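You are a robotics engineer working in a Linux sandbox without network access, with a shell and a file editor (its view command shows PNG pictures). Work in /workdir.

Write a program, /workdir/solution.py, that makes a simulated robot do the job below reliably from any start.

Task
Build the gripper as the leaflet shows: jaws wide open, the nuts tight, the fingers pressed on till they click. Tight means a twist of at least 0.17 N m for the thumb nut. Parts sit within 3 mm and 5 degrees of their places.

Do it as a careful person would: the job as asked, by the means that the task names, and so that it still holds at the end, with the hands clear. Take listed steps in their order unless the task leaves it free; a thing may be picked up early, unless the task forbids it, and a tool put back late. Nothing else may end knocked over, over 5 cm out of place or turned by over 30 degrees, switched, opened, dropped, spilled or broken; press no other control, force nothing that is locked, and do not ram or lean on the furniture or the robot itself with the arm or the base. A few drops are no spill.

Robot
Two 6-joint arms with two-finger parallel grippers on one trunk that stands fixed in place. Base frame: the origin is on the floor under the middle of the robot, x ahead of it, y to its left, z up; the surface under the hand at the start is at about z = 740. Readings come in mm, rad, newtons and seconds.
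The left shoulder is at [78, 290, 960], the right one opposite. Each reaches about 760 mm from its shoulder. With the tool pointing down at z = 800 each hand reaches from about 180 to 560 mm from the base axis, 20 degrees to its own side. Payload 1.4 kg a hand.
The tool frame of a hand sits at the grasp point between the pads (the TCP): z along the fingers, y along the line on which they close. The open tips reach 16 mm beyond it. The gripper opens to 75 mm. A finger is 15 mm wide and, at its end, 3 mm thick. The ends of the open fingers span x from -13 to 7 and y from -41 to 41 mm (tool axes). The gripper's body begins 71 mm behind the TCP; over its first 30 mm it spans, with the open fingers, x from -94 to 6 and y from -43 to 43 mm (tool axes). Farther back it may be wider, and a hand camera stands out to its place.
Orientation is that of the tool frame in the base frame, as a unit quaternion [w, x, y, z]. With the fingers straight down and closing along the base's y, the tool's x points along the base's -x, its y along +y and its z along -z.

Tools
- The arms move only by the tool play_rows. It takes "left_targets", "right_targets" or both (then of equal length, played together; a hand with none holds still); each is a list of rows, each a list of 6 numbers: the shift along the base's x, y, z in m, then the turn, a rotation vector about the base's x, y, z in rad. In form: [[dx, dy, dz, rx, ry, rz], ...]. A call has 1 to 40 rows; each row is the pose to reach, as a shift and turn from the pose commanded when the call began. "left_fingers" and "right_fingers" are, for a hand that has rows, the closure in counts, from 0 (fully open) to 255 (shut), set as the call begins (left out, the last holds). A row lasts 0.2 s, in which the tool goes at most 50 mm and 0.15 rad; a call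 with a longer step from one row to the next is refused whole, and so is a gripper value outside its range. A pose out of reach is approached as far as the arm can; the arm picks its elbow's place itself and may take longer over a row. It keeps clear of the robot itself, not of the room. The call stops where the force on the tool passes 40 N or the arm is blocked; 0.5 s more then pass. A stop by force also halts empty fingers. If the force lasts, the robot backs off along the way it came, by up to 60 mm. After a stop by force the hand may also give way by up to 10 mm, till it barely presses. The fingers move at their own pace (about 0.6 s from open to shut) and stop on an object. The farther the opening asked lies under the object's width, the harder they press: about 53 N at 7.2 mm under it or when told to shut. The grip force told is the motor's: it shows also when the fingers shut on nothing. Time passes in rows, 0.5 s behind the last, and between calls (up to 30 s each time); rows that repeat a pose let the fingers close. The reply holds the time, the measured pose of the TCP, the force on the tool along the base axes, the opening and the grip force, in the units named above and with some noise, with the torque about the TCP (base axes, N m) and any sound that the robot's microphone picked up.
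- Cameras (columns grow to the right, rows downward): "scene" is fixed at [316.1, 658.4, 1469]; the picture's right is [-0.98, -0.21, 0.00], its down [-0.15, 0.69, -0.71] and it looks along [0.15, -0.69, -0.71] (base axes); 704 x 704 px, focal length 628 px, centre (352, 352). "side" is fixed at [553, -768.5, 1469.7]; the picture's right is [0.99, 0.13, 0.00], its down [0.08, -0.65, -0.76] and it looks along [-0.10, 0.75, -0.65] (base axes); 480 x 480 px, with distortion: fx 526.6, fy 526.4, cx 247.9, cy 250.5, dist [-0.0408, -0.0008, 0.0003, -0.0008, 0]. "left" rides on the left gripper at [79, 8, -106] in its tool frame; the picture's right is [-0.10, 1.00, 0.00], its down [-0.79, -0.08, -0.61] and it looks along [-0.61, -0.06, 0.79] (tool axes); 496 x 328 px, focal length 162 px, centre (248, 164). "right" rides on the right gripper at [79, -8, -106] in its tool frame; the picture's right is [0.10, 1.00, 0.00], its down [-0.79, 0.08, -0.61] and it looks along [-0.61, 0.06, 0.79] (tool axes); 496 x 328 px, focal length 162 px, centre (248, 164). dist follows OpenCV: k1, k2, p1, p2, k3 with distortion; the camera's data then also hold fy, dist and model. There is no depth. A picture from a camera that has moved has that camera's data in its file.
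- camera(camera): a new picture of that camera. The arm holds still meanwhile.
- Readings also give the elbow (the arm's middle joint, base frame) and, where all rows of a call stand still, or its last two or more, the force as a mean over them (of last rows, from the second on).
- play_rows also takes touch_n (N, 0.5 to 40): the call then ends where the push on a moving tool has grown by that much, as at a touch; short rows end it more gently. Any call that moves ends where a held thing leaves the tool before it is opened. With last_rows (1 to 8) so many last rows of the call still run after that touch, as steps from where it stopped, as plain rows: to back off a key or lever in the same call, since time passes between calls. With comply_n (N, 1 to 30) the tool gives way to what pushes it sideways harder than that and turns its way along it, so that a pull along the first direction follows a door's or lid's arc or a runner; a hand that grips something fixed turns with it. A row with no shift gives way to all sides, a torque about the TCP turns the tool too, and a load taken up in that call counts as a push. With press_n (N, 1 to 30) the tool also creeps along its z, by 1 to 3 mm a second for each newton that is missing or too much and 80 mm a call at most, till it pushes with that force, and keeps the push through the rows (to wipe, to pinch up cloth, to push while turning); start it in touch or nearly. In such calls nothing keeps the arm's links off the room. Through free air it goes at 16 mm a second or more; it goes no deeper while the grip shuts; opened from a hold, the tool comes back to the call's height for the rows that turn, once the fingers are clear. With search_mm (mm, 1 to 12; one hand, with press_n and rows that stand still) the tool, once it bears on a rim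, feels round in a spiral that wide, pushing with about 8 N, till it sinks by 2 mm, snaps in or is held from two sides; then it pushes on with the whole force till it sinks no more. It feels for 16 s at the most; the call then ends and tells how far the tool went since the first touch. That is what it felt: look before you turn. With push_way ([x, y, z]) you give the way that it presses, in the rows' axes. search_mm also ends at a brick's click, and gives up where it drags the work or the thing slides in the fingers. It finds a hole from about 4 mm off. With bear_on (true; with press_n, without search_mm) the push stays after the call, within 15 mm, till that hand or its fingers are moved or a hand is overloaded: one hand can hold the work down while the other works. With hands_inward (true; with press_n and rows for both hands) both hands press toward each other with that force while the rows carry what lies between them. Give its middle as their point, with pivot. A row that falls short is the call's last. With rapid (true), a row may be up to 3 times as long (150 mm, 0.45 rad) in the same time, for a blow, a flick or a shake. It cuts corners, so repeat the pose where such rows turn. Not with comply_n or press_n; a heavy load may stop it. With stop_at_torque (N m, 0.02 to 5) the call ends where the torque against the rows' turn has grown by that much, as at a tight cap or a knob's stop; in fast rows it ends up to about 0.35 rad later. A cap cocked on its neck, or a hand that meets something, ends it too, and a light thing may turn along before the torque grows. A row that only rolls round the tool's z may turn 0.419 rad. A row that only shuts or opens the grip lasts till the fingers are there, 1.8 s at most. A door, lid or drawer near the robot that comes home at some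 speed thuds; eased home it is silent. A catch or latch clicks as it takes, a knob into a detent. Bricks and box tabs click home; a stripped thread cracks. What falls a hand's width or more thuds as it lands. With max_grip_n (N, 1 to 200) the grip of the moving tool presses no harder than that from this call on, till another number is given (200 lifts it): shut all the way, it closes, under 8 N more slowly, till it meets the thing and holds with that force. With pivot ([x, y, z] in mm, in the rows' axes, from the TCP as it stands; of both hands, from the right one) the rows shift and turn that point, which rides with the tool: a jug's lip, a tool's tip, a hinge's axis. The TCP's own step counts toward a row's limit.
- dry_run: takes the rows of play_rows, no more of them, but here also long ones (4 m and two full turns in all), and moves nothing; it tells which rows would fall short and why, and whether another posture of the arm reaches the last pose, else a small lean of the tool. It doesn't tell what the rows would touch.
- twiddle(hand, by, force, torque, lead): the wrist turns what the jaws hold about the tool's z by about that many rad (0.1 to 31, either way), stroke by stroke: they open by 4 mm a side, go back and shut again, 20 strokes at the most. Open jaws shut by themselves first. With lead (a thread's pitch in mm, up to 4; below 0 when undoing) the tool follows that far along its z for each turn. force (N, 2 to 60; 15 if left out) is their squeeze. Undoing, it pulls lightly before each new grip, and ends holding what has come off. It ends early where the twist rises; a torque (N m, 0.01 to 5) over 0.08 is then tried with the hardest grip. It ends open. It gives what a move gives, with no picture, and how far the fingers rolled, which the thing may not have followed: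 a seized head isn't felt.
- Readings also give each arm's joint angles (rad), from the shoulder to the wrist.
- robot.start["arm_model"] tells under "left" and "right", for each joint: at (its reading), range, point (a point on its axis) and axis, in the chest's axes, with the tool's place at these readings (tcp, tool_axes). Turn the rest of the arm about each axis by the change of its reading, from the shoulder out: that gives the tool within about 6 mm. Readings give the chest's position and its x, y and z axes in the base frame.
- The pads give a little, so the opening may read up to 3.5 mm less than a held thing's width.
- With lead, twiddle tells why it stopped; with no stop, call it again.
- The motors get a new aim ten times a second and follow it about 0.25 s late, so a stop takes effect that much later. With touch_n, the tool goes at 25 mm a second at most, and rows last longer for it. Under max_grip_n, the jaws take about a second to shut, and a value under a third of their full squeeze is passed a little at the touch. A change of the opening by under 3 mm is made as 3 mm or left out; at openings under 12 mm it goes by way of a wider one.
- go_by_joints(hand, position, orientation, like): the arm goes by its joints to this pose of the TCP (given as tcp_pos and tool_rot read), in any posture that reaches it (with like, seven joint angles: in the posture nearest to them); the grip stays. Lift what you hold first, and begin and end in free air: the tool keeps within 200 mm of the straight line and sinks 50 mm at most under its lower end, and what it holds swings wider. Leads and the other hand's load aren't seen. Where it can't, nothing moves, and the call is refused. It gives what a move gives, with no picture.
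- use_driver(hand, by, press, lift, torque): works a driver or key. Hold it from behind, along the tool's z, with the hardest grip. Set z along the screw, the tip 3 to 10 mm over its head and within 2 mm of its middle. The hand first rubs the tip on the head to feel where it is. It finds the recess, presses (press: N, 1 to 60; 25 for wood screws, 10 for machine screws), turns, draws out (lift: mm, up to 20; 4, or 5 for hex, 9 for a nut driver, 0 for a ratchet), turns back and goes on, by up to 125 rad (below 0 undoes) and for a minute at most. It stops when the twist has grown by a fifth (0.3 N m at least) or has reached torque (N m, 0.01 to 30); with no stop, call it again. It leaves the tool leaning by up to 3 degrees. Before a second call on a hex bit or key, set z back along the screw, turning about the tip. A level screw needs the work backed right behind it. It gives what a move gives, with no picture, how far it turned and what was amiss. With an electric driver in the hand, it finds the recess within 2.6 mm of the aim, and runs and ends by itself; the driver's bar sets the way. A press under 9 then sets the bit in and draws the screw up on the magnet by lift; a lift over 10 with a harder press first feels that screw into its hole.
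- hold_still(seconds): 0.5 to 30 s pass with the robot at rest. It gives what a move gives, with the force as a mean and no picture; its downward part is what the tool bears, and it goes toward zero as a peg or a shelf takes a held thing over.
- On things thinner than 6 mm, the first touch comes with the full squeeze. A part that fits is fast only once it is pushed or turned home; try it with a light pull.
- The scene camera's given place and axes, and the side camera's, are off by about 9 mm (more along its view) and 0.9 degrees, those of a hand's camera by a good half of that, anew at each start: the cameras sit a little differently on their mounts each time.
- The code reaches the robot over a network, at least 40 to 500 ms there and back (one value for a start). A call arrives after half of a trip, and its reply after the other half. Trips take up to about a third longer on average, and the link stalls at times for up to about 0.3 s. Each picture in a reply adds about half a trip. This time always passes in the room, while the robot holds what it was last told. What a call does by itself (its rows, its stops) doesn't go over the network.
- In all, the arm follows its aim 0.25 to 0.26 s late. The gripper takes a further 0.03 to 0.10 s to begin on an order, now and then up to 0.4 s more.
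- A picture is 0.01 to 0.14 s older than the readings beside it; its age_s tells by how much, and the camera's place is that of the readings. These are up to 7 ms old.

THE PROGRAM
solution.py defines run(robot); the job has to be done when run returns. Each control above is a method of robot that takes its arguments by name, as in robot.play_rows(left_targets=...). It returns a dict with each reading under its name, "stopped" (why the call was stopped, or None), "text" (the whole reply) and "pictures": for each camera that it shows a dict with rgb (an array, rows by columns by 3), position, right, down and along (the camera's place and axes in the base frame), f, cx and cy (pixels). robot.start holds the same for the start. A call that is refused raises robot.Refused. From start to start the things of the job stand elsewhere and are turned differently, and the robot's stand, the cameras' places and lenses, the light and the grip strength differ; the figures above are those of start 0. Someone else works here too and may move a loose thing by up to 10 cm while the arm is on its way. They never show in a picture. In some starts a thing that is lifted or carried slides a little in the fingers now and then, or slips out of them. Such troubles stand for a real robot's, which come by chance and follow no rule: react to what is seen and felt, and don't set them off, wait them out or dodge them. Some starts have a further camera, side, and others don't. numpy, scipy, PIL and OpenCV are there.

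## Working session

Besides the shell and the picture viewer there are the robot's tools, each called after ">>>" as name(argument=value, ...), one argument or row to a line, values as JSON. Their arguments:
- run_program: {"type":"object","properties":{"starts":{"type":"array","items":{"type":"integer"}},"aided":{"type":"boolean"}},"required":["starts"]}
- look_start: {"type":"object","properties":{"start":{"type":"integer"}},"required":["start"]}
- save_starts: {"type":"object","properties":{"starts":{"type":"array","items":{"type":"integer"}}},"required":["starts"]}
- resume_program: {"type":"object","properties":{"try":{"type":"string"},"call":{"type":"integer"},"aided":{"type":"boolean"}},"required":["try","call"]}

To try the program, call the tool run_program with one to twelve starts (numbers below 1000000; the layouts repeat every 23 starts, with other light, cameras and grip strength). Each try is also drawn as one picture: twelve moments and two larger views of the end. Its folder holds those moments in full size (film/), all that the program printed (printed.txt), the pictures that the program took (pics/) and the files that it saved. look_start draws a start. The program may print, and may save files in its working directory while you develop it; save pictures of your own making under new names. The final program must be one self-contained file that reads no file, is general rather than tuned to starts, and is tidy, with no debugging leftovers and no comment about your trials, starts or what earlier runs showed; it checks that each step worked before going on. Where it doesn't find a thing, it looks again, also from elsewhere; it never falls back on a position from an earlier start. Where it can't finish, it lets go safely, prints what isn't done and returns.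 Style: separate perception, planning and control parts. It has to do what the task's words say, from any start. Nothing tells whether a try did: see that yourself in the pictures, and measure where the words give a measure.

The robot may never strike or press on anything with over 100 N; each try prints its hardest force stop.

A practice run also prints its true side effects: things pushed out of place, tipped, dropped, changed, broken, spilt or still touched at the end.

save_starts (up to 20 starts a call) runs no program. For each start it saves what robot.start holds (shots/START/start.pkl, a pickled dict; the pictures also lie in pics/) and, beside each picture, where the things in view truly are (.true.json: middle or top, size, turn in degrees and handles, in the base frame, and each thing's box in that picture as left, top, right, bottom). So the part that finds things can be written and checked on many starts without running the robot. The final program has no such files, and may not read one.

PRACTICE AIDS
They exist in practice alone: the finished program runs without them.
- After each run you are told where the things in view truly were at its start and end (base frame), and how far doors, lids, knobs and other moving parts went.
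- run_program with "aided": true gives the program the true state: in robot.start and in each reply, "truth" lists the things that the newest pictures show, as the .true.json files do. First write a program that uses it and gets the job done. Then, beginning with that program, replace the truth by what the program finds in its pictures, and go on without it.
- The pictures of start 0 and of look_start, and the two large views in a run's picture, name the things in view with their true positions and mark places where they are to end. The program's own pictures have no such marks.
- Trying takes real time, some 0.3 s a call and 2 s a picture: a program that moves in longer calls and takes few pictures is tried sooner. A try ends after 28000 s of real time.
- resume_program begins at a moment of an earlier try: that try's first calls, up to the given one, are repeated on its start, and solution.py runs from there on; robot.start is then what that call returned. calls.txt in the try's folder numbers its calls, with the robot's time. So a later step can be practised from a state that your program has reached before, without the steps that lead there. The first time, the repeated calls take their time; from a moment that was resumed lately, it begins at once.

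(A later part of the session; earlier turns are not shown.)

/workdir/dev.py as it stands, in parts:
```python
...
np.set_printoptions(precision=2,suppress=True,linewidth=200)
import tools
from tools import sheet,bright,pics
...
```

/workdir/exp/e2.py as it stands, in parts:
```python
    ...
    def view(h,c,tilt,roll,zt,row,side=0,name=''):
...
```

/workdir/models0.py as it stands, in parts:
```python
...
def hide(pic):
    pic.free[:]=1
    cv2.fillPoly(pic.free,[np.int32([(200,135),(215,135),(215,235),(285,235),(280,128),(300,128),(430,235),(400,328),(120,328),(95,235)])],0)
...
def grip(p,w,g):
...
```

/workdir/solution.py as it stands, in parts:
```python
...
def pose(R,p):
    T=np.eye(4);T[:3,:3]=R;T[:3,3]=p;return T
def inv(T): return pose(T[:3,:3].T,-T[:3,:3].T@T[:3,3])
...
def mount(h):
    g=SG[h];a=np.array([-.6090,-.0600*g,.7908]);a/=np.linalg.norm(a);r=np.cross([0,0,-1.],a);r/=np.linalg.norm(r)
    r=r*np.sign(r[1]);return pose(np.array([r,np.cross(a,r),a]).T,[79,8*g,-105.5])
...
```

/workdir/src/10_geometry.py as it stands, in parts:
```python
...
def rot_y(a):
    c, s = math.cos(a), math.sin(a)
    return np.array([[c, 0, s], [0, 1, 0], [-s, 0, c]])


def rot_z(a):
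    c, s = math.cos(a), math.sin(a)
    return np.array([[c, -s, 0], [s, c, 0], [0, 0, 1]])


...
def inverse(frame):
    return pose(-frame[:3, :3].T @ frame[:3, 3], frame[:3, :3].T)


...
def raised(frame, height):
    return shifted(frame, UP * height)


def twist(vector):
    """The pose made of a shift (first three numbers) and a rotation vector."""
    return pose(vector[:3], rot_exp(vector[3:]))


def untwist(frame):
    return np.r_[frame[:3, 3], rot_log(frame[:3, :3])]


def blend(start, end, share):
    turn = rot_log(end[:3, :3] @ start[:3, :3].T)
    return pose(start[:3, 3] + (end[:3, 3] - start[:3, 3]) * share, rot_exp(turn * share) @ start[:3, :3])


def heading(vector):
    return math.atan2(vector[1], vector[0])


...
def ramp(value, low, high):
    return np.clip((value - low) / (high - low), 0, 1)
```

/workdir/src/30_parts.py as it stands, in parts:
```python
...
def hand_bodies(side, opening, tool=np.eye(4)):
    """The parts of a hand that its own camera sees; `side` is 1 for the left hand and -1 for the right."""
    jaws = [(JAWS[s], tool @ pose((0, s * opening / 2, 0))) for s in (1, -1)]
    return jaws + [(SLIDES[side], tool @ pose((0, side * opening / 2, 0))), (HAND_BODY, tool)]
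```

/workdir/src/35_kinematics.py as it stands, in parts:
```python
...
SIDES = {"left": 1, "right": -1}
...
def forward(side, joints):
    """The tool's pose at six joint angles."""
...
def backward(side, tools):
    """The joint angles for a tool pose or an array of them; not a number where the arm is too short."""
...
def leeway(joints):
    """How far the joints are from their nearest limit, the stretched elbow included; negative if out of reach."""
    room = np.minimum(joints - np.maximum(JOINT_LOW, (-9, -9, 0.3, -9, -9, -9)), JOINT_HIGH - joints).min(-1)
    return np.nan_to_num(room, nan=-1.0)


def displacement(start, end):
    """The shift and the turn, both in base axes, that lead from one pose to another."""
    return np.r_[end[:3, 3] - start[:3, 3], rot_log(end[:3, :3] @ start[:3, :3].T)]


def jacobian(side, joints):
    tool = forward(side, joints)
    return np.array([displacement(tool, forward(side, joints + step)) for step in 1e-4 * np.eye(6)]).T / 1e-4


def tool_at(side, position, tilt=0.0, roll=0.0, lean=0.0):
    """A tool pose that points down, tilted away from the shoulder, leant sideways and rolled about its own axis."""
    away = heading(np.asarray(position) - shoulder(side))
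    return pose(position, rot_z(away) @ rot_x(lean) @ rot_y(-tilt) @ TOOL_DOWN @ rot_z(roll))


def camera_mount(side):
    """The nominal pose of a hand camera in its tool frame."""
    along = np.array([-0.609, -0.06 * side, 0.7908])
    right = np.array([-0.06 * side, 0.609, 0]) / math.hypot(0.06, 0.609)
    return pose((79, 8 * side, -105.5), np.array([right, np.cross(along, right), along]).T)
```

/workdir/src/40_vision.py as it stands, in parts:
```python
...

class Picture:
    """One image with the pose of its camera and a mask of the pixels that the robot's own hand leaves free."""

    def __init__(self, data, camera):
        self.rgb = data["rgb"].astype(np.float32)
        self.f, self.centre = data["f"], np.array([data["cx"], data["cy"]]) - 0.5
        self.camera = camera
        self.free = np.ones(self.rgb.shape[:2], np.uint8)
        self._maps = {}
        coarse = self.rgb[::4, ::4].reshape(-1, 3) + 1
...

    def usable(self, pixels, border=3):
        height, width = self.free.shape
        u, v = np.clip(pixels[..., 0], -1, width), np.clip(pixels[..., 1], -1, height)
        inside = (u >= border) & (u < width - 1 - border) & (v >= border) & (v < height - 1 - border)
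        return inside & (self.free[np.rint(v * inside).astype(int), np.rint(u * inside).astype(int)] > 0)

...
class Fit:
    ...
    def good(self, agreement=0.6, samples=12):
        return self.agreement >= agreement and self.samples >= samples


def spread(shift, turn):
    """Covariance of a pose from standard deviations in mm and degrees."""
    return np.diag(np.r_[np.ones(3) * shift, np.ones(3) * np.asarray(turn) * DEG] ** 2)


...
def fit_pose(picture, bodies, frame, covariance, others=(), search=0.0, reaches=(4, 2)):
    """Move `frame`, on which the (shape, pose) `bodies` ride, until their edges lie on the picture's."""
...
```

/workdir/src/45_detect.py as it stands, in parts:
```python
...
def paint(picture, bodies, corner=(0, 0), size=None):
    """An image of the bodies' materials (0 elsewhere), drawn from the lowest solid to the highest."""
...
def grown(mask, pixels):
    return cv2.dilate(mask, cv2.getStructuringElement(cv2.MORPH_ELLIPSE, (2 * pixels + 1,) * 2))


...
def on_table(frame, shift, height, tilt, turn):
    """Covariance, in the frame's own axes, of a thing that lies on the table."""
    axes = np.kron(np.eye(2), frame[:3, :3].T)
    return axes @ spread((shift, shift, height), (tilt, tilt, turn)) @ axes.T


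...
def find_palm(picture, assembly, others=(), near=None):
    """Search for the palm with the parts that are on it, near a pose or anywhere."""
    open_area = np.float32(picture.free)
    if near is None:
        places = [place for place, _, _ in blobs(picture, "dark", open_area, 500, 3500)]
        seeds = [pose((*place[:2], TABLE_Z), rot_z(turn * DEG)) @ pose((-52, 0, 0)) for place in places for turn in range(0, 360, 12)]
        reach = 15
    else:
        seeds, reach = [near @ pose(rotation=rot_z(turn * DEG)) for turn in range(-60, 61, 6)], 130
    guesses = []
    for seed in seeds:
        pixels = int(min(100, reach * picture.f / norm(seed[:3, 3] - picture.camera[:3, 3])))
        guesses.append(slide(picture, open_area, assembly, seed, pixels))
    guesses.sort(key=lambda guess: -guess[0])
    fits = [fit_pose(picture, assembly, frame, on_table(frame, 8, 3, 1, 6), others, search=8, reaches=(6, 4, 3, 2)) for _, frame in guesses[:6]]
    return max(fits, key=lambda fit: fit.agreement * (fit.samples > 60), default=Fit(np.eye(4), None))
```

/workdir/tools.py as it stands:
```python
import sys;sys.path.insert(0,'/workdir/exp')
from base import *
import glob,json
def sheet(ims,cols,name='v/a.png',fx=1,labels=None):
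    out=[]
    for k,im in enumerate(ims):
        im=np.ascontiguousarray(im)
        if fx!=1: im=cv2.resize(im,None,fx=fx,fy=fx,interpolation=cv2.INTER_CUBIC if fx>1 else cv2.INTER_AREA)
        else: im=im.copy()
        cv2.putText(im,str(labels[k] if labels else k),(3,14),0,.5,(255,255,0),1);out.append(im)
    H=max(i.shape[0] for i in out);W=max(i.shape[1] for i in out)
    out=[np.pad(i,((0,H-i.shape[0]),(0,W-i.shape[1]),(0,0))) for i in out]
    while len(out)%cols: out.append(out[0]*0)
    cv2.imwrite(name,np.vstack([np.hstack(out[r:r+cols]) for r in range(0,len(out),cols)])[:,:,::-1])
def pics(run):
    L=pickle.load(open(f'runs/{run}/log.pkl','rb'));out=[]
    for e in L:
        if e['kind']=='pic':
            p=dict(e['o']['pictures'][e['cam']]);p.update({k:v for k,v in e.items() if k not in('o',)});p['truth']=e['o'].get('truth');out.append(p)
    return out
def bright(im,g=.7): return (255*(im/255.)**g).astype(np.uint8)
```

```bash
cd /workdir; python3 - <<'E'
s=open('src/35_kinematics.py').read()
s=s[:s.index('def camera_mount')]
open('src/35_kinematics.py','w').write(s)
E
cat > src/60_arm.py <<'E'
# ======================================================================================
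# Control, part 1: one arm with soft, sticky joints, its hand and its camera.
# ======================================================================================

FRICTION = np.array([6, 25, 13, 13, 11, 12]) / 1000
SAG = np.array([0, 4, 3.5, 0, 0, 0]) / 1000
BACKLASH = np.array([2.5, 0, 0, 0, 2.5, 0]) / 1000
STIFFNESS = np.array([80, 80, 80, 12, 10, 10]) * 1000.0
RUN_UP = np.array([-18, 0, 0, 0, 36, -24]) / 1000
RUN_UP_HEIGHT = 24.0
WIDEST = 75.0


class Arm:
    """Poses that go in and out are true ones: `errors` holds the offsets of the joints and of the tool."""

    def __init__(self, robot, name):
        self.robot, self.name, self.side = robot, name, SIDES[name]
        self.errors, self.direction = np.zeros(12), np.zeros(6)
        self.lead = {1: FRICTION - SAG, -1: -FRICTION - SAG}
        self.read(robot.start)
        self.mount = inverse(self.tool()) @ camera_pose(robot.start["pictures"][name])
        self.command, self.in_step = self.tool(), False

    def read(self, reply):
        angles, side = reply[self.name + "_joint angles"], self.side
        rounded = np.array([-side * angles[0], angles[1], angles[3], angles[4], side * (angles[5] - math.pi / 2), -side * angles[6]])
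        miss = reply[self.name + "_tcp_pos"] - forward(side, rounded)[:3, 3]
        self.joints = rounded + np.linalg.lstsq(jacobian(side, rounded)[:3], miss, rcond=0.05)[0]
        self.opening = reply[self.name + "_grip_width"]
        self.force = np.array(reply.get(self.name + "_mean force", reply[self.name + "_ft_force"]))
        self.torque = np.array(reply[self.name + "_ft_torque"])
        self.stopped, self.text = reply.get("stopped"), reply.get("text", "")

    def tool(self, errors=None):
        errors = self.errors if errors is None else errors
        return forward(self.side, self.joints + errors[:6] - BACKLASH * self.direction) @ twist(errors[6:])

    def solve(self, tools):
        return backward(self.side, tools @ inverse(twist(self.errors[6:]))) - self.errors[:6]

    def place_of(self, joints):
        return forward(self.side, joints + self.errors[:6]) @ twist(self.errors[6:])

    def picture(self):
        tool = self.tool()
        picture = Picture(self.robot.camera(camera=self.name)["pictures"][self.name], tool @ self.mount)
        picture.hide(hand_bodies(self.side, self.opening, tool))
        return picture

    def deflection(self, force, torque=(0, 0, 0)):
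        """How far the joints' commands must lead for the tool to exert a force in N and a torque in N m."""
        return jacobian(self.side, self.joints).T @ np.r_[force, 1000 * np.asarray(torque)] / STIFFNESS

    def guess_command(self):
        """After a call that moved the command by itself: infer it from the motors' load."""
        self.command, self.in_step = forward(self.side, self.joints - self.deflection(self.force, self.torque)), False

    def get_in_step(self):
        """In free air: give an absolute command, so that the command is known exactly again."""
        if not self.in_step:
            here = forward(self.side, self.joints - SAG)
            x, y, z, w = Rotation.from_matrix(here[:3, :3]).as_quat().tolist()
            try:
                self.read(self.robot.go_by_joints(hand=self.name, position=here[:3, 3].tolist(), orientation=[w, x, y, z]))
                self.command, self.in_step = here, True
            except self.robot.Refused:
                self.guess_command()

    def play(self, poses, opening=None, **options):
        """Send commanded poses as rows. Tells whether all of them were played."""
        rows, last = [], self.command
        for goal in poses:
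            step = displacement(last, goal)
            count = 1 + int(max(norm(step[:3]) / 48, norm(step[3:]) / 0.145))
            rows, last = rows + [blend(last, goal, (i + 1) / count) for i in range(count)], goal
        if opening is not None:
            options[self.name + "_fingers"] = int(np.clip(round(255 * (1 - opening / WIDEST)), 0, 255))
        for first in range(0, len(rows), 40):
            chunk = rows[first:first + 40]
            options[self.name + "_targets"] = [(displacement(self.command, row) / (1000, 1000, 1000, 1, 1, 1)).tolist() for row in chunk]
            self.read(self.robot.play_rows(**options))
            self.command = chunk[-1]
            if self.stopped:
                self.guess_command()
                return False
        return True

    def follow(self, path, opening=None, pushes=None):
        """Move the joints through a path, one row each; the commands lead by the friction and by the `pushes` in N."""
        last, lead, poses = self.joints - BACKLASH * self.direction, -SAG, []
        for joints, push in zip(path, pushes or [0] * len(path)):
            moving = np.abs(joints - last) > 5e-4
            self.direction = np.where(moving, np.sign(joints - last), self.direction)
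            lead = np.where(moving, np.where(self.direction > 0, self.lead[1], self.lead[-1]), lead)
            poses.append(forward(self.side, joints + BACKLASH * self.direction + lead + (self.deflection(-push * UP) if push else 0)))
            last = joints
        return self.play(poses, opening)

    def line(self, target, start=None, step=35.0):
        """The joint path of a straight move."""
        start = self.tool() if start is None else start
        way = displacement(start, target)
        count = 1 + int(max(norm(way[:3]) / step, norm(way[3:]) / 0.11))
        return self.reachable([blend(start, target, (i + 1) / count) for i in range(count)])

    def reachable(self, tools):
        path = self.solve(np.array(tools))
        return [joints for joints, room in zip(path, leeway(path + self.errors[:6])) if room > -0.1]

    def descent(self, target, clear, beyond=0.0):
        """A joint path down onto a pose. All joints have a run-up, and from the height `clear` on it is straight."""
        heights = np.r_[np.linspace(clear + RUN_UP_HEIGHT, clear, 5), np.linspace(clear, -beyond, 2 + int((clear + beyond) / 6))[1:]]
        path = self.solve(np.array([raised(target, height) for height in heights]))
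        path += RUN_UP * ramp(heights, clear, clear + RUN_UP_HEIGHT)[:, None]
        return list(path[~np.isnan(path).any(1)])

    def land(self, target, clear=0.0, beyond=0.0, lead_in=None, opening=None):
        """Come down on a pose in one steady move, which lets the joints slide rather than stick and slip."""
        path = self.descent(target, clear, beyond)
        if lead_in is None:
            lead_in = self.line(self.place_of(path[0]))
        return self.follow(lead_in + path + path[-1:], opening)

    def learn_friction(self, target):
        """After a landing in free air: take part of each joint's miss into its lead."""
        miss = np.clip(self.joints - BACKLASH * self.direction - self.solve(target), -0.008, 0.008)
        for sign in (1, -1):
            self.lead[sign] = self.lead[sign] - 0.25 * np.nan_to_num(miss) * (self.direction == sign)

    def set_jaws(self, opening):
        """Open or shut with the arm relaxed, so that it can give way to what the jaws meet."""
        return self.follow([self.joints - BACKLASH * self.direction] * 3, opening)


E
cat > src/50_world.py <<'E'
# ======================================================================================
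# Perception, part 3: what is known of the table, and how far off the arms' readings are.
# ======================================================================================

ARM_ERRORS = np.r_[np.array([15, 15, 15, 40, 40, 40]) / 1000, 3, 3, 3, np.ones(3) * 1.5 * DEG]
ARM_NOISE = np.r_[np.array([1.2, 1.2, 1.2, 2, 2, 2]) / 1000, 0.25, 0.25, 0.25, np.ones(3) * 0.1 * DEG]


def fit_mount(arm):
    """Find the true place of a hand's camera from its view of the hand's own jaws."""
    data = arm.robot.camera(camera=arm.name)["pictures"][arm.name]
    picture, bodies = Picture(data, arm.mount), hand_bodies(arm.side, arm.opening)
    axes = np.eye(6)
    axes[:3, :3], axes[:3, 3:] = arm.mount[:3, :3], np.cross(np.eye(3), arm.mount[:3, 3])
    prior = axes @ spread((3, 3, 6), 0.35) @ axes.T
    tries = [fit_pose(picture, bodies, pose(arm.mount[:3, 2] * depth), prior, search=16, reaches=(8, 5, 3)) for depth in range(-12, 13, 6)]
    fit = fit_pose(picture, bodies, max(tries, key=lambda fit: fit.agreement).pose, prior, reaches=(3, 3))
    return inverse(fit.pose) @ arm.mount, fit.agreement


class Calibration:
    """A Kalman filter over the palm's place on the table (x, y, turn) and the errors of both arms."""

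    def __init__(self, arms):
        self.slices = {arm: slice(3 + 12 * i, 15 + 12 * i) for i, arm in enumerate(arms)}
        self.state = np.zeros(3 + 12 * len(arms))
        self.covariance = np.diag(np.r_[np.zeros(3), np.tile(ARM_ERRORS, len(arms))] ** 2)

    def palm(self, state=None):
        x, y, turn = (self.state if state is None else state)[:3]
        return pose((x, y, TABLE_Z), rot_z(turn))

    def move_palm(self, frame):
        """Take the palm to be at about this pose, with no trust in it."""
        self.state[:3] = *frame[:2, 3], heading(frame[:, 0])
        self.covariance[:3], self.covariance[:, :3] = 0, 0
        self.unsettle(40)

    def unsettle(self, shift):
        """The palm may have been pushed by about so many mm."""
        self.covariance[:3, :3] += np.diag([shift, shift, shift / 80]) ** 2

    def update(self, arm, seen, covariance):
        """Take in the palm's pose in the frame of the arm's camera."""
        def miss(state):
            return untwist(inverse(arm.tool(state[self.slices[arm]]) @ arm.mount @ seen) @ self.palm(state))

        state = self.state
        for _ in range(2):
            now = miss(state)
            slope = np.array([miss(state + step) - now for step in 1e-4 * np.eye(len(state))]).T / 1e-4
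            wobble = slope[:, self.slices[arm]] * ARM_NOISE
            total = slope @ self.covariance @ slope.T + wobble @ wobble.T + 4 * covariance
            gain = self.covariance @ slope.T @ np.linalg.inv(total)
            news = now + slope @ (self.state - state)
            state = self.state - gain @ news
        surprise = news @ np.linalg.solve(total, news)
        if surprise < 40:
            self.state, self.covariance = state, self.covariance - gain @ slope @ self.covariance
            for each, part in self.slices.items():
                each.errors = state[part]
        return surprise


class Part:
    """A part of the kit. Its pose is in the base frame while it is loose, and in the palm's once it is fitted."""

    def __init__(self, kind, frame, lying=0):
        self.kind, self.pose, self.lying = kind, frame, lying
        self.shape = SHAPES[kind]

    def middle(self):
        return apply(self.pose, self.shape.middle)


class World:
    def __init__(self, arms):
        self.calibration = Calibration(arms)
        self.loose, self.fitted, self.fixtures = [], [], []

    @property
    def palm(self):
        return self.calibration.palm()

    def assembly(self, kinds=tuple(SHAPES)):
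        return [(PALM, np.eye(4))] + [(part.shape, part.pose) for part in self.fitted if part.kind in kinds]

    def bodies(self, without=None):
        palm = self.palm
        return ([(PALM, palm)] + [(part.shape, palm @ part.pose) for part in self.fitted if part is not without]
                + [(part.shape, part.pose) for part in self.loose if part is not without] + self.fixtures)

    def see_palm(self, arm, picture, others=()):
        """The palm's pose as this picture shows it, or None. It also refines the calibration."""
        palm, firm = self.palm, self.assembly(("wheel", "keeper", "nut"))
        others = list(others) + [(part.shape, palm @ part.pose) for part in self.fitted if part.kind not in ("wheel", "keeper", "nut")]
        fit = fit_pose(picture, firm, palm, spread(3, 1), others, search=5, reaches=(5, 3, 2))
        if not fit.good(0.7, 50):
            fit = max(fit, find_palm(picture, self.assembly(), near=palm), key=lambda fit: fit.agreement)
        if not fit.good(0.6, 50):
            return None
        seen = inverse(picture.camera) @ fit.pose
        if self.calibration.update(arm, seen, fit.covariance) >= 40:
            self.calibration.move_palm(fit.pose)
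            self.calibration.update(arm, seen, fit.covariance)
        picture.camera = arm.tool() @ arm.mount
        log("palm", arm.name, round(fit.agreement, 2), fit.samples, untwist(inverse(self.palm) @ picture.camera @ seen) * (1, 1, 1, 57, 57, 57))
        return picture.camera @ seen


E
cat > src/55_plan.py <<'E'
# ======================================================================================
# Planning: grips, free space, and the way of a part from where it lies to where it goes.
# ======================================================================================

PAD_CENTRE = np.array([-0.5, 0.0, 10.5])
HOVER = 50.0


def box_points(*ranges, spacing=16.0):
    """Points on the surface of a box."""
    axes = [np.linspace(low, high, 2 + int((high - low) / spacing)) for low, high in ranges]
    grid = np.array(list(itertools.product(*axes)))
    return grid[((grid == grid.min(0)) | (grid == grid.max(0))).any(1)]


JAW_POINTS = JAWS[1].edges[::2, :3]
JAW_POINTS = np.r_[JAW_POINTS[JAW_POINTS[:, 2] > -50], JAWS[1].corners]
BODY_POINTS = np.concatenate([box_points((-30, 6), (-50, 50), (-70, -63)), box_points((-94, 6), (-43, 43), (-101, -71)),
                              box_points((-94, 6), (-52, 52), (-230, -101), spacing=30)])
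CAMERA_POINTS = 17 * np.array([p / norm(p) for p in box_points((-1, 1), (-1, 1), (-1, 1), spacing=1.5)]) + (84, 0, -112)


def jaw_points(opening):
    return np.r_[JAW_POINTS + (0, opening / 2, 0), JAW_POINTS * (1, -1, 1) - (0, opening / 2, 0)]


def body_points(side):
    return np.r_[BODY_POINTS, CAMERA_POINTS + (0, 8 * side, 0)]


class Terrain:
    """A map of the heights of some bodies over the table, one cell a millimetre."""

    ORIGIN, SIZE = np.array([0.0, -800.0]), (1000, 1600)

    def __init__(self, bodies):
        heights = np.zeros(self.SIZE, np.uint8)
        for corners in sorted((apply(frame, corners) for shape, frame in bodies for corners, _ in shape.solids), key=lambda c: c[:, 2].max()):
            cells = np.rint(16 * (corners[:, :2] - self.ORIGIN)[:, ::-1]).astype(np.int32)
            cv2.fillConvexPoly(heights, cv2.convexHull(cells), int(np.clip(2 * (corners[:, 2].max() - TABLE_Z), 0, 255)), cv2.LINE_8, 4)
        self._grown = {0: heights}

    def clearance(self, tools, points, margin):
        """For each tool pose: the least height of the points over what lies within `margin` of them."""
        if margin not in self._grown:
            self._grown[margin] = grown(self._grown[0], margin)
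        places = (tools[:, :3].astype(np.float32) @ np.c_[points, np.ones(len(points))].T.astype(np.float32))
        x, y = (np.clip(places[:, i] - self.ORIGIN[i] + 0.5, 0, self.SIZE[i] - 1).astype(int) for i in (0, 1))
        return (places[:, 2] - TABLE_Z - 0.5 * self._grown[margin][x, y]).min(1)


class Grip:
    """A way to hold a part: the tool's pose in the part's frame, the width between the jaws, and a cost."""

    def __init__(self, tool, width, cost):
        self.tool, self.width, self.cost = tool, width, cost


def make_grips(kind, holds):
    """All the ways of approach to each hold (point, closing direction, width, cost) that keep the hand off the part."""
    grips, outline = [], SHAPES[kind].edges[:, :3]
    for point, closing, width, cost in holds:
        for sign, pitch, back in itertools.product((1, -1), range(-180, 180, 5), (0, 2, 4)):
            across = sign * np.array(closing, float)
            axes = np.array([np.cross(across, -UP), across, -UP]).T @ rot_y(pitch * DEG)
            tool = pose(point - axes @ (PAD_CENTRE + (0, 0, back)), axes)
            x, y, z = apply(inverse(tool), outline).T
            beside_jaw = (z < 16.5) & (x < 7) & (x > np.interp(z, (-62, -8.8, 4, 15.6), (-61, -24, -16, -4.5)))
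            if z.min() > -58 and not (beside_jaw & (np.abs(y) > width / 2 + 0.7)).any():
                grips.append(Grip(tool, width, cost + 0.25 * back))
    return grips


X_AXIS, Y_AXIS = (1, 0, 0), (0, 1, 0)
GRIPS = {kind: make_grips(kind, holds) for kind, holds in {
    "wheel": [((0, 0, 7), Y_AXIS, 20, 0)],
    "pinion": [((0, 0, 7), rot_z(15 * DEG)[1], 33.9, 0)],
    "rack": [((-46.1, 0, 20), Y_AXIS, 9.45, 0)],
    "keeper": [((0, 0, 5.2), Y_AXIS, 31, 0)],
    "nut": [((0, 0, 9), Y_AXIS, 24, 0)],
    "finger": [((0, -8, 12), X_AXIS, 19.8, 0), ((0, 12, 50), Y_AXIS, 15.8, 1)],
    "pad": [((0, 0, 17), X_AXIS, 20, 0), ((0, 0, 17), Y_AXIS, 24, 0)],
}.items()}


def turns(count):
    return [pose(rotation=rot_z(2 * math.pi * i / count)) for i in range(count)]


# The turns in a part's own frame after which it is the same part.
SYMMETRIES = {"wheel": turns(24), "pinion": turns(12), "rack": turns(1), "keeper": turns(2), "nut": turns(24), "finger": turns(1), "pad": turns(2)}


def posture_costs(arm, tools):
    """How awkward each tool pose is for the arm, down there and hovering above; infinite if out of reach."""
    above = tools.copy()
    above[..., 2, 3] += HOVER
    joints = arm.solve(tools)
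    room = np.minimum(leeway(joints), leeway(arm.solve(above)))
    return np.where(room > 0.05, 3 * ramp(room, 0.35, 0.05) ** 2 + 0.1 * joints[..., 5] ** 2 + 0.5 * joints[..., 4] ** 2, np.inf)


def grip_costs(arm, terrain, frames, grips, gape, steepest):
    """The cost of each grip (columns) on a part at each pose (rows), with the jaws open by `gape` beyond its width."""
    tools = np.array(frames)[:, None] @ np.array([grip.tool for grip in grips])[None]
    tilt = np.arccos(np.clip(-tools[..., 2, 2], -1, 1))
    costs = np.full(tilt.shape, np.inf)
    level = (tilt < steepest + 0.02) & (np.abs(tools[..., 2, 1]) < 0.15)
    costs[level] = posture_costs(arm, tools[level]) + (tilt[level] / (25 * DEG)) ** 2
    widths = np.array([grip.width for grip in grips])
    for width in set(widths):
        chosen = np.isfinite(costs) & (widths == width)
        jaws = jaw_points(width + gape)
        tight, roomy = (terrain.clearance(tools[chosen], jaws, margin) for margin in (1, 4))
        body = terrain.clearance(tools[chosen], body_points(arm.side), 10)
        costs[chosen] += np.where((tight > -0.3) & (body > 4), 2 * ramp(tight, 1.5, 0) + ramp(roomy, 0, -3) + 2 * ramp(body, 15, 4), np.inf)
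    return costs


class Move:
    """One arm takes a part, with its frame taken as `start`, by a grip and brings it to the pose `goal`."""

    def __init__(self, cost, arm=None, grip=None, start=None, goal=None):
        self.cost, self.arm, self.grip, self.start, self.goal = cost, arm, grip, start, goal


def best_move(arm, terrain, kind, starts, goals, steepest, goal_costs=0.0):
    """The cheapest move by this arm from one of the `starts` to one of the `goals`."""
    grips = GRIPS[kind]
    taking = grip_costs(arm, terrain, starts, grips, 12, 55 * DEG)
    usable = np.flatnonzero(np.isfinite(taking).any(0))
    if not len(usable):
        return Move(np.inf)
    grips, taking = [grips[i] for i in usable], taking[:, usable]
    leaving = grip_costs(arm, terrain, goals, grips, 6, steepest) + np.reshape(goal_costs, (-1, 1))
    totals = taking.min(0) + leaving.min(0) + [grip.cost for grip in grips]
    best = totals.argmin()
    return Move(totals[best], arm, grips[best], starts[taking[:, best].argmin()], goals[leaving[:, best].argmin()])


def transit(arm, terrain, goal, load=np.zeros((0, 3))):
    """A joint path to `goal`, arched by the shoulder as much as the hand and its load need to stay clear."""
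    points = np.r_[jaw_points(arm.opening)[::3], body_points(arm.side), load]
    start, change = arm.joints, goal - arm.joints
    way = displacement(arm.place_of(start), arm.place_of(goal))
    count = 2 + int(max(norm(way[:3]) / 38, norm(way[3:]) / 0.12, np.abs(change).max() / 0.12))
    shares = np.linspace(0, 1, count + 3)
    ends = terrain.clearance(np.array([arm.place_of(start), arm.place_of(goal)]), points, 15).min()
    for arch in np.arange(0, 0.6, 0.06):
        path = start + change * ramp(shares, 0.1 * (arch > 0), 1 - 0.1 * (arch > 0))[:, None]
        path[:, 1] -= arch * ramp(np.minimum(shares, 1 - shares), 0, 0.25)
        if terrain.clearance(np.array([arm.place_of(joints) for joints in path]), points, 15).min() > min(20, ends - 2):
            break
    return list(path[1:])


def viewpoint(arm, terrain, point, distance, tilt=0.0, roll=0.0, lean=0.0):
    """The tool pose nearest to the wished angles from which the camera has `point` well in view."""
    sight = arm.mount[:3, 3] + distance * np.array([-0.3, 0, 0.954])
    angles = np.array(list(itertools.product(range(-20, 61, 10), range(-100, 101, 20), (-20, 0, 20)))) * DEG
    tools = np.array([tool_at(arm.side, point, *each) @ pose(-sight) for each in angles])
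    costs = posture_costs(arm, tools) + (((angles - (tilt, roll, lean)) / (0.25, 0.5, 0.2)) ** 2).sum(1)
    costs[terrain.clearance(tools, np.r_[jaw_points(arm.opening), body_points(arm.side)], 20) < 30] = np.inf
    return tools[costs.argmin()] if np.isfinite(costs.min()) else None


E
python3 - <<'E'
s=open('/workdir/src/40_vision.py').read()
s=s.replace('''class Picture:
    """One image''','''def camera_pose(data):
    axes = np.array([data["right"], data["down"], data["along"]], float).T
    return pose(data["position"], Rotation.from_matrix(axes).as_matrix())


class Picture:
    """One image''')
s=s.replace('''    def usable(self''','''    def hide(self, bodies):
        self.free = self.free * np.uint8(grown(paint(self, bodies), 2) == 0)

    def usable(self''')
open('/workdir/src/40_vision.py','w').write(s)
s=open('/workdir/src/45_detect.py').read()
s=s.replace("on_table(frame, 8, 3, 1, 6), others, search=8, reaches=(6, 4, 3, 2))","on_table(frame, 10, *doubt, 6), others, search=8, reaches=(8, 6, 4, 3, 2))")
s=s.replace("        reach = 15\n","        reach, doubt = 15, (3, 1)\n")
s=s.replace("seeds, reach = [near @ pose(rotation=rot_z(turn * DEG)) for turn in range(-60, 61, 6)], 130","seeds = [raised(near, height) @ pose(rotation=rot_z(turn * DEG)) for turn in range(-42, 43, 6) for height in (-10, 10)]\n        reach, doubt = 130, (12, 3.5)")
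open('/workdir/src/45_detect.py','w').write(s)
E
cat > exp/rig.py <<'E'


# ---------------------------------------------------------------- development only
import pickle, time, traceback
np.set_printoptions(precision=2, suppress=True, linewidth=200)
LOG = []
NOW = [0.0]
def log(*a):
    print("%4.0f" % NOW[0], *[round(float(x), 2) if isinstance(x, (float, np.floating)) else x for x in a], flush=True)
class Spy:
    def __init__(s, robot):
        s.r, s.start, s.Refused, s.truth, s.n = robot, robot.start, robot.Refused, robot.start.get("truth"), 0
    def __getattr__(s, name):
        def call(**kw):
            o = getattr(s.r, name)(**kw)
            s.n += 1
            NOW[0] = o.get("time_s", NOW[0])
            if o.get("truth"): s.truth = o["truth"]
            LOG.append(dict(name=name, kw=kw, o={k: v for k, v in o.items() if k != "pictures"}, n=s.n))
            if o.get("stopped"): log("STOP", name, o["stopped"])
            extra = [k for k in o if k not in KEYS and not k.startswith(("left", "right"))]
            if extra: log("call", s.n, name, {k: o[k] for k in extra})
            return o
        return call
KEYS = {"stopped", "text", "time_s", "chest position", "chest axes", "truth", "pictures", "taken"}
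NAME = {'guide wheel': 'wheel', 'pinion': 'pinion', 'toothed rack': 'rack', 'keeper strip': 'keeper', 'thumb nut': 'nut', 'gripper finger': 'finger', 'finger pad': 'pad', 'gripper palm': 'palm'}
SHOTS = []
def keep(tag, picture, **kw):
    SHOTS.append(dict(tag=tag, rgb=picture.rgb.astype(np.uint8), camera=picture.camera, f=picture.f, cx=picture.centre[0] + .5, cy=picture.centre[1] + .5, free=np.packbits(picture.free), time=NOW[0], **kw))
def dump():
    pickle.dump(dict(log=LOG, shots=SHOTS), open("log.pkl", "wb"))
E
cat > build.py <<'E'
import sys,glob
src=''.join(open(f).read() for f in sorted(glob.glob('/workdir/src/[0-9]*.py')))
if sys.argv[1:]: src+=open('/workdir/exp/rig.py').read()+''.join(open(f).read() for f in sys.argv[1:])
compile(src,'solution.py','exec');open('/workdir/solution.py','w').write(src);print(len(src.splitlines()),'lines')
E
sed -i 's/^import tools$/def log(*a): print(*a)\nimport tools/' dev.py
python3 - <<'E'
import time;t=time.time()
from dev import *
print(time.time()-t,{k:len(v) for k,v in GRIPS.items()},len(JAW_POINTS),len(BODY_POINTS),len(CAMERA_POINTS))
Q=pics('005_start5');ims=[]
for p in Q[::9][:6]:
    h=p['cam'];import base
    if h not in SIDES: continue
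    pic=Picture(p,base.mount(h));pic.hide(hand_bodies(SIDES[h],p['last'][h+'_grip_width']));im=bright(pic.rgb);im[pic.free==0,0]=120;ims.append(im)
sheet(ims,3)
E
```

```text
1.1348693370819092 {'wheel': 432, 'pinion': 432, 'rack': 131, 'keeper': 432, 'nut': 432, 'finger': 660, 'pad': 864} 207 316 26
```

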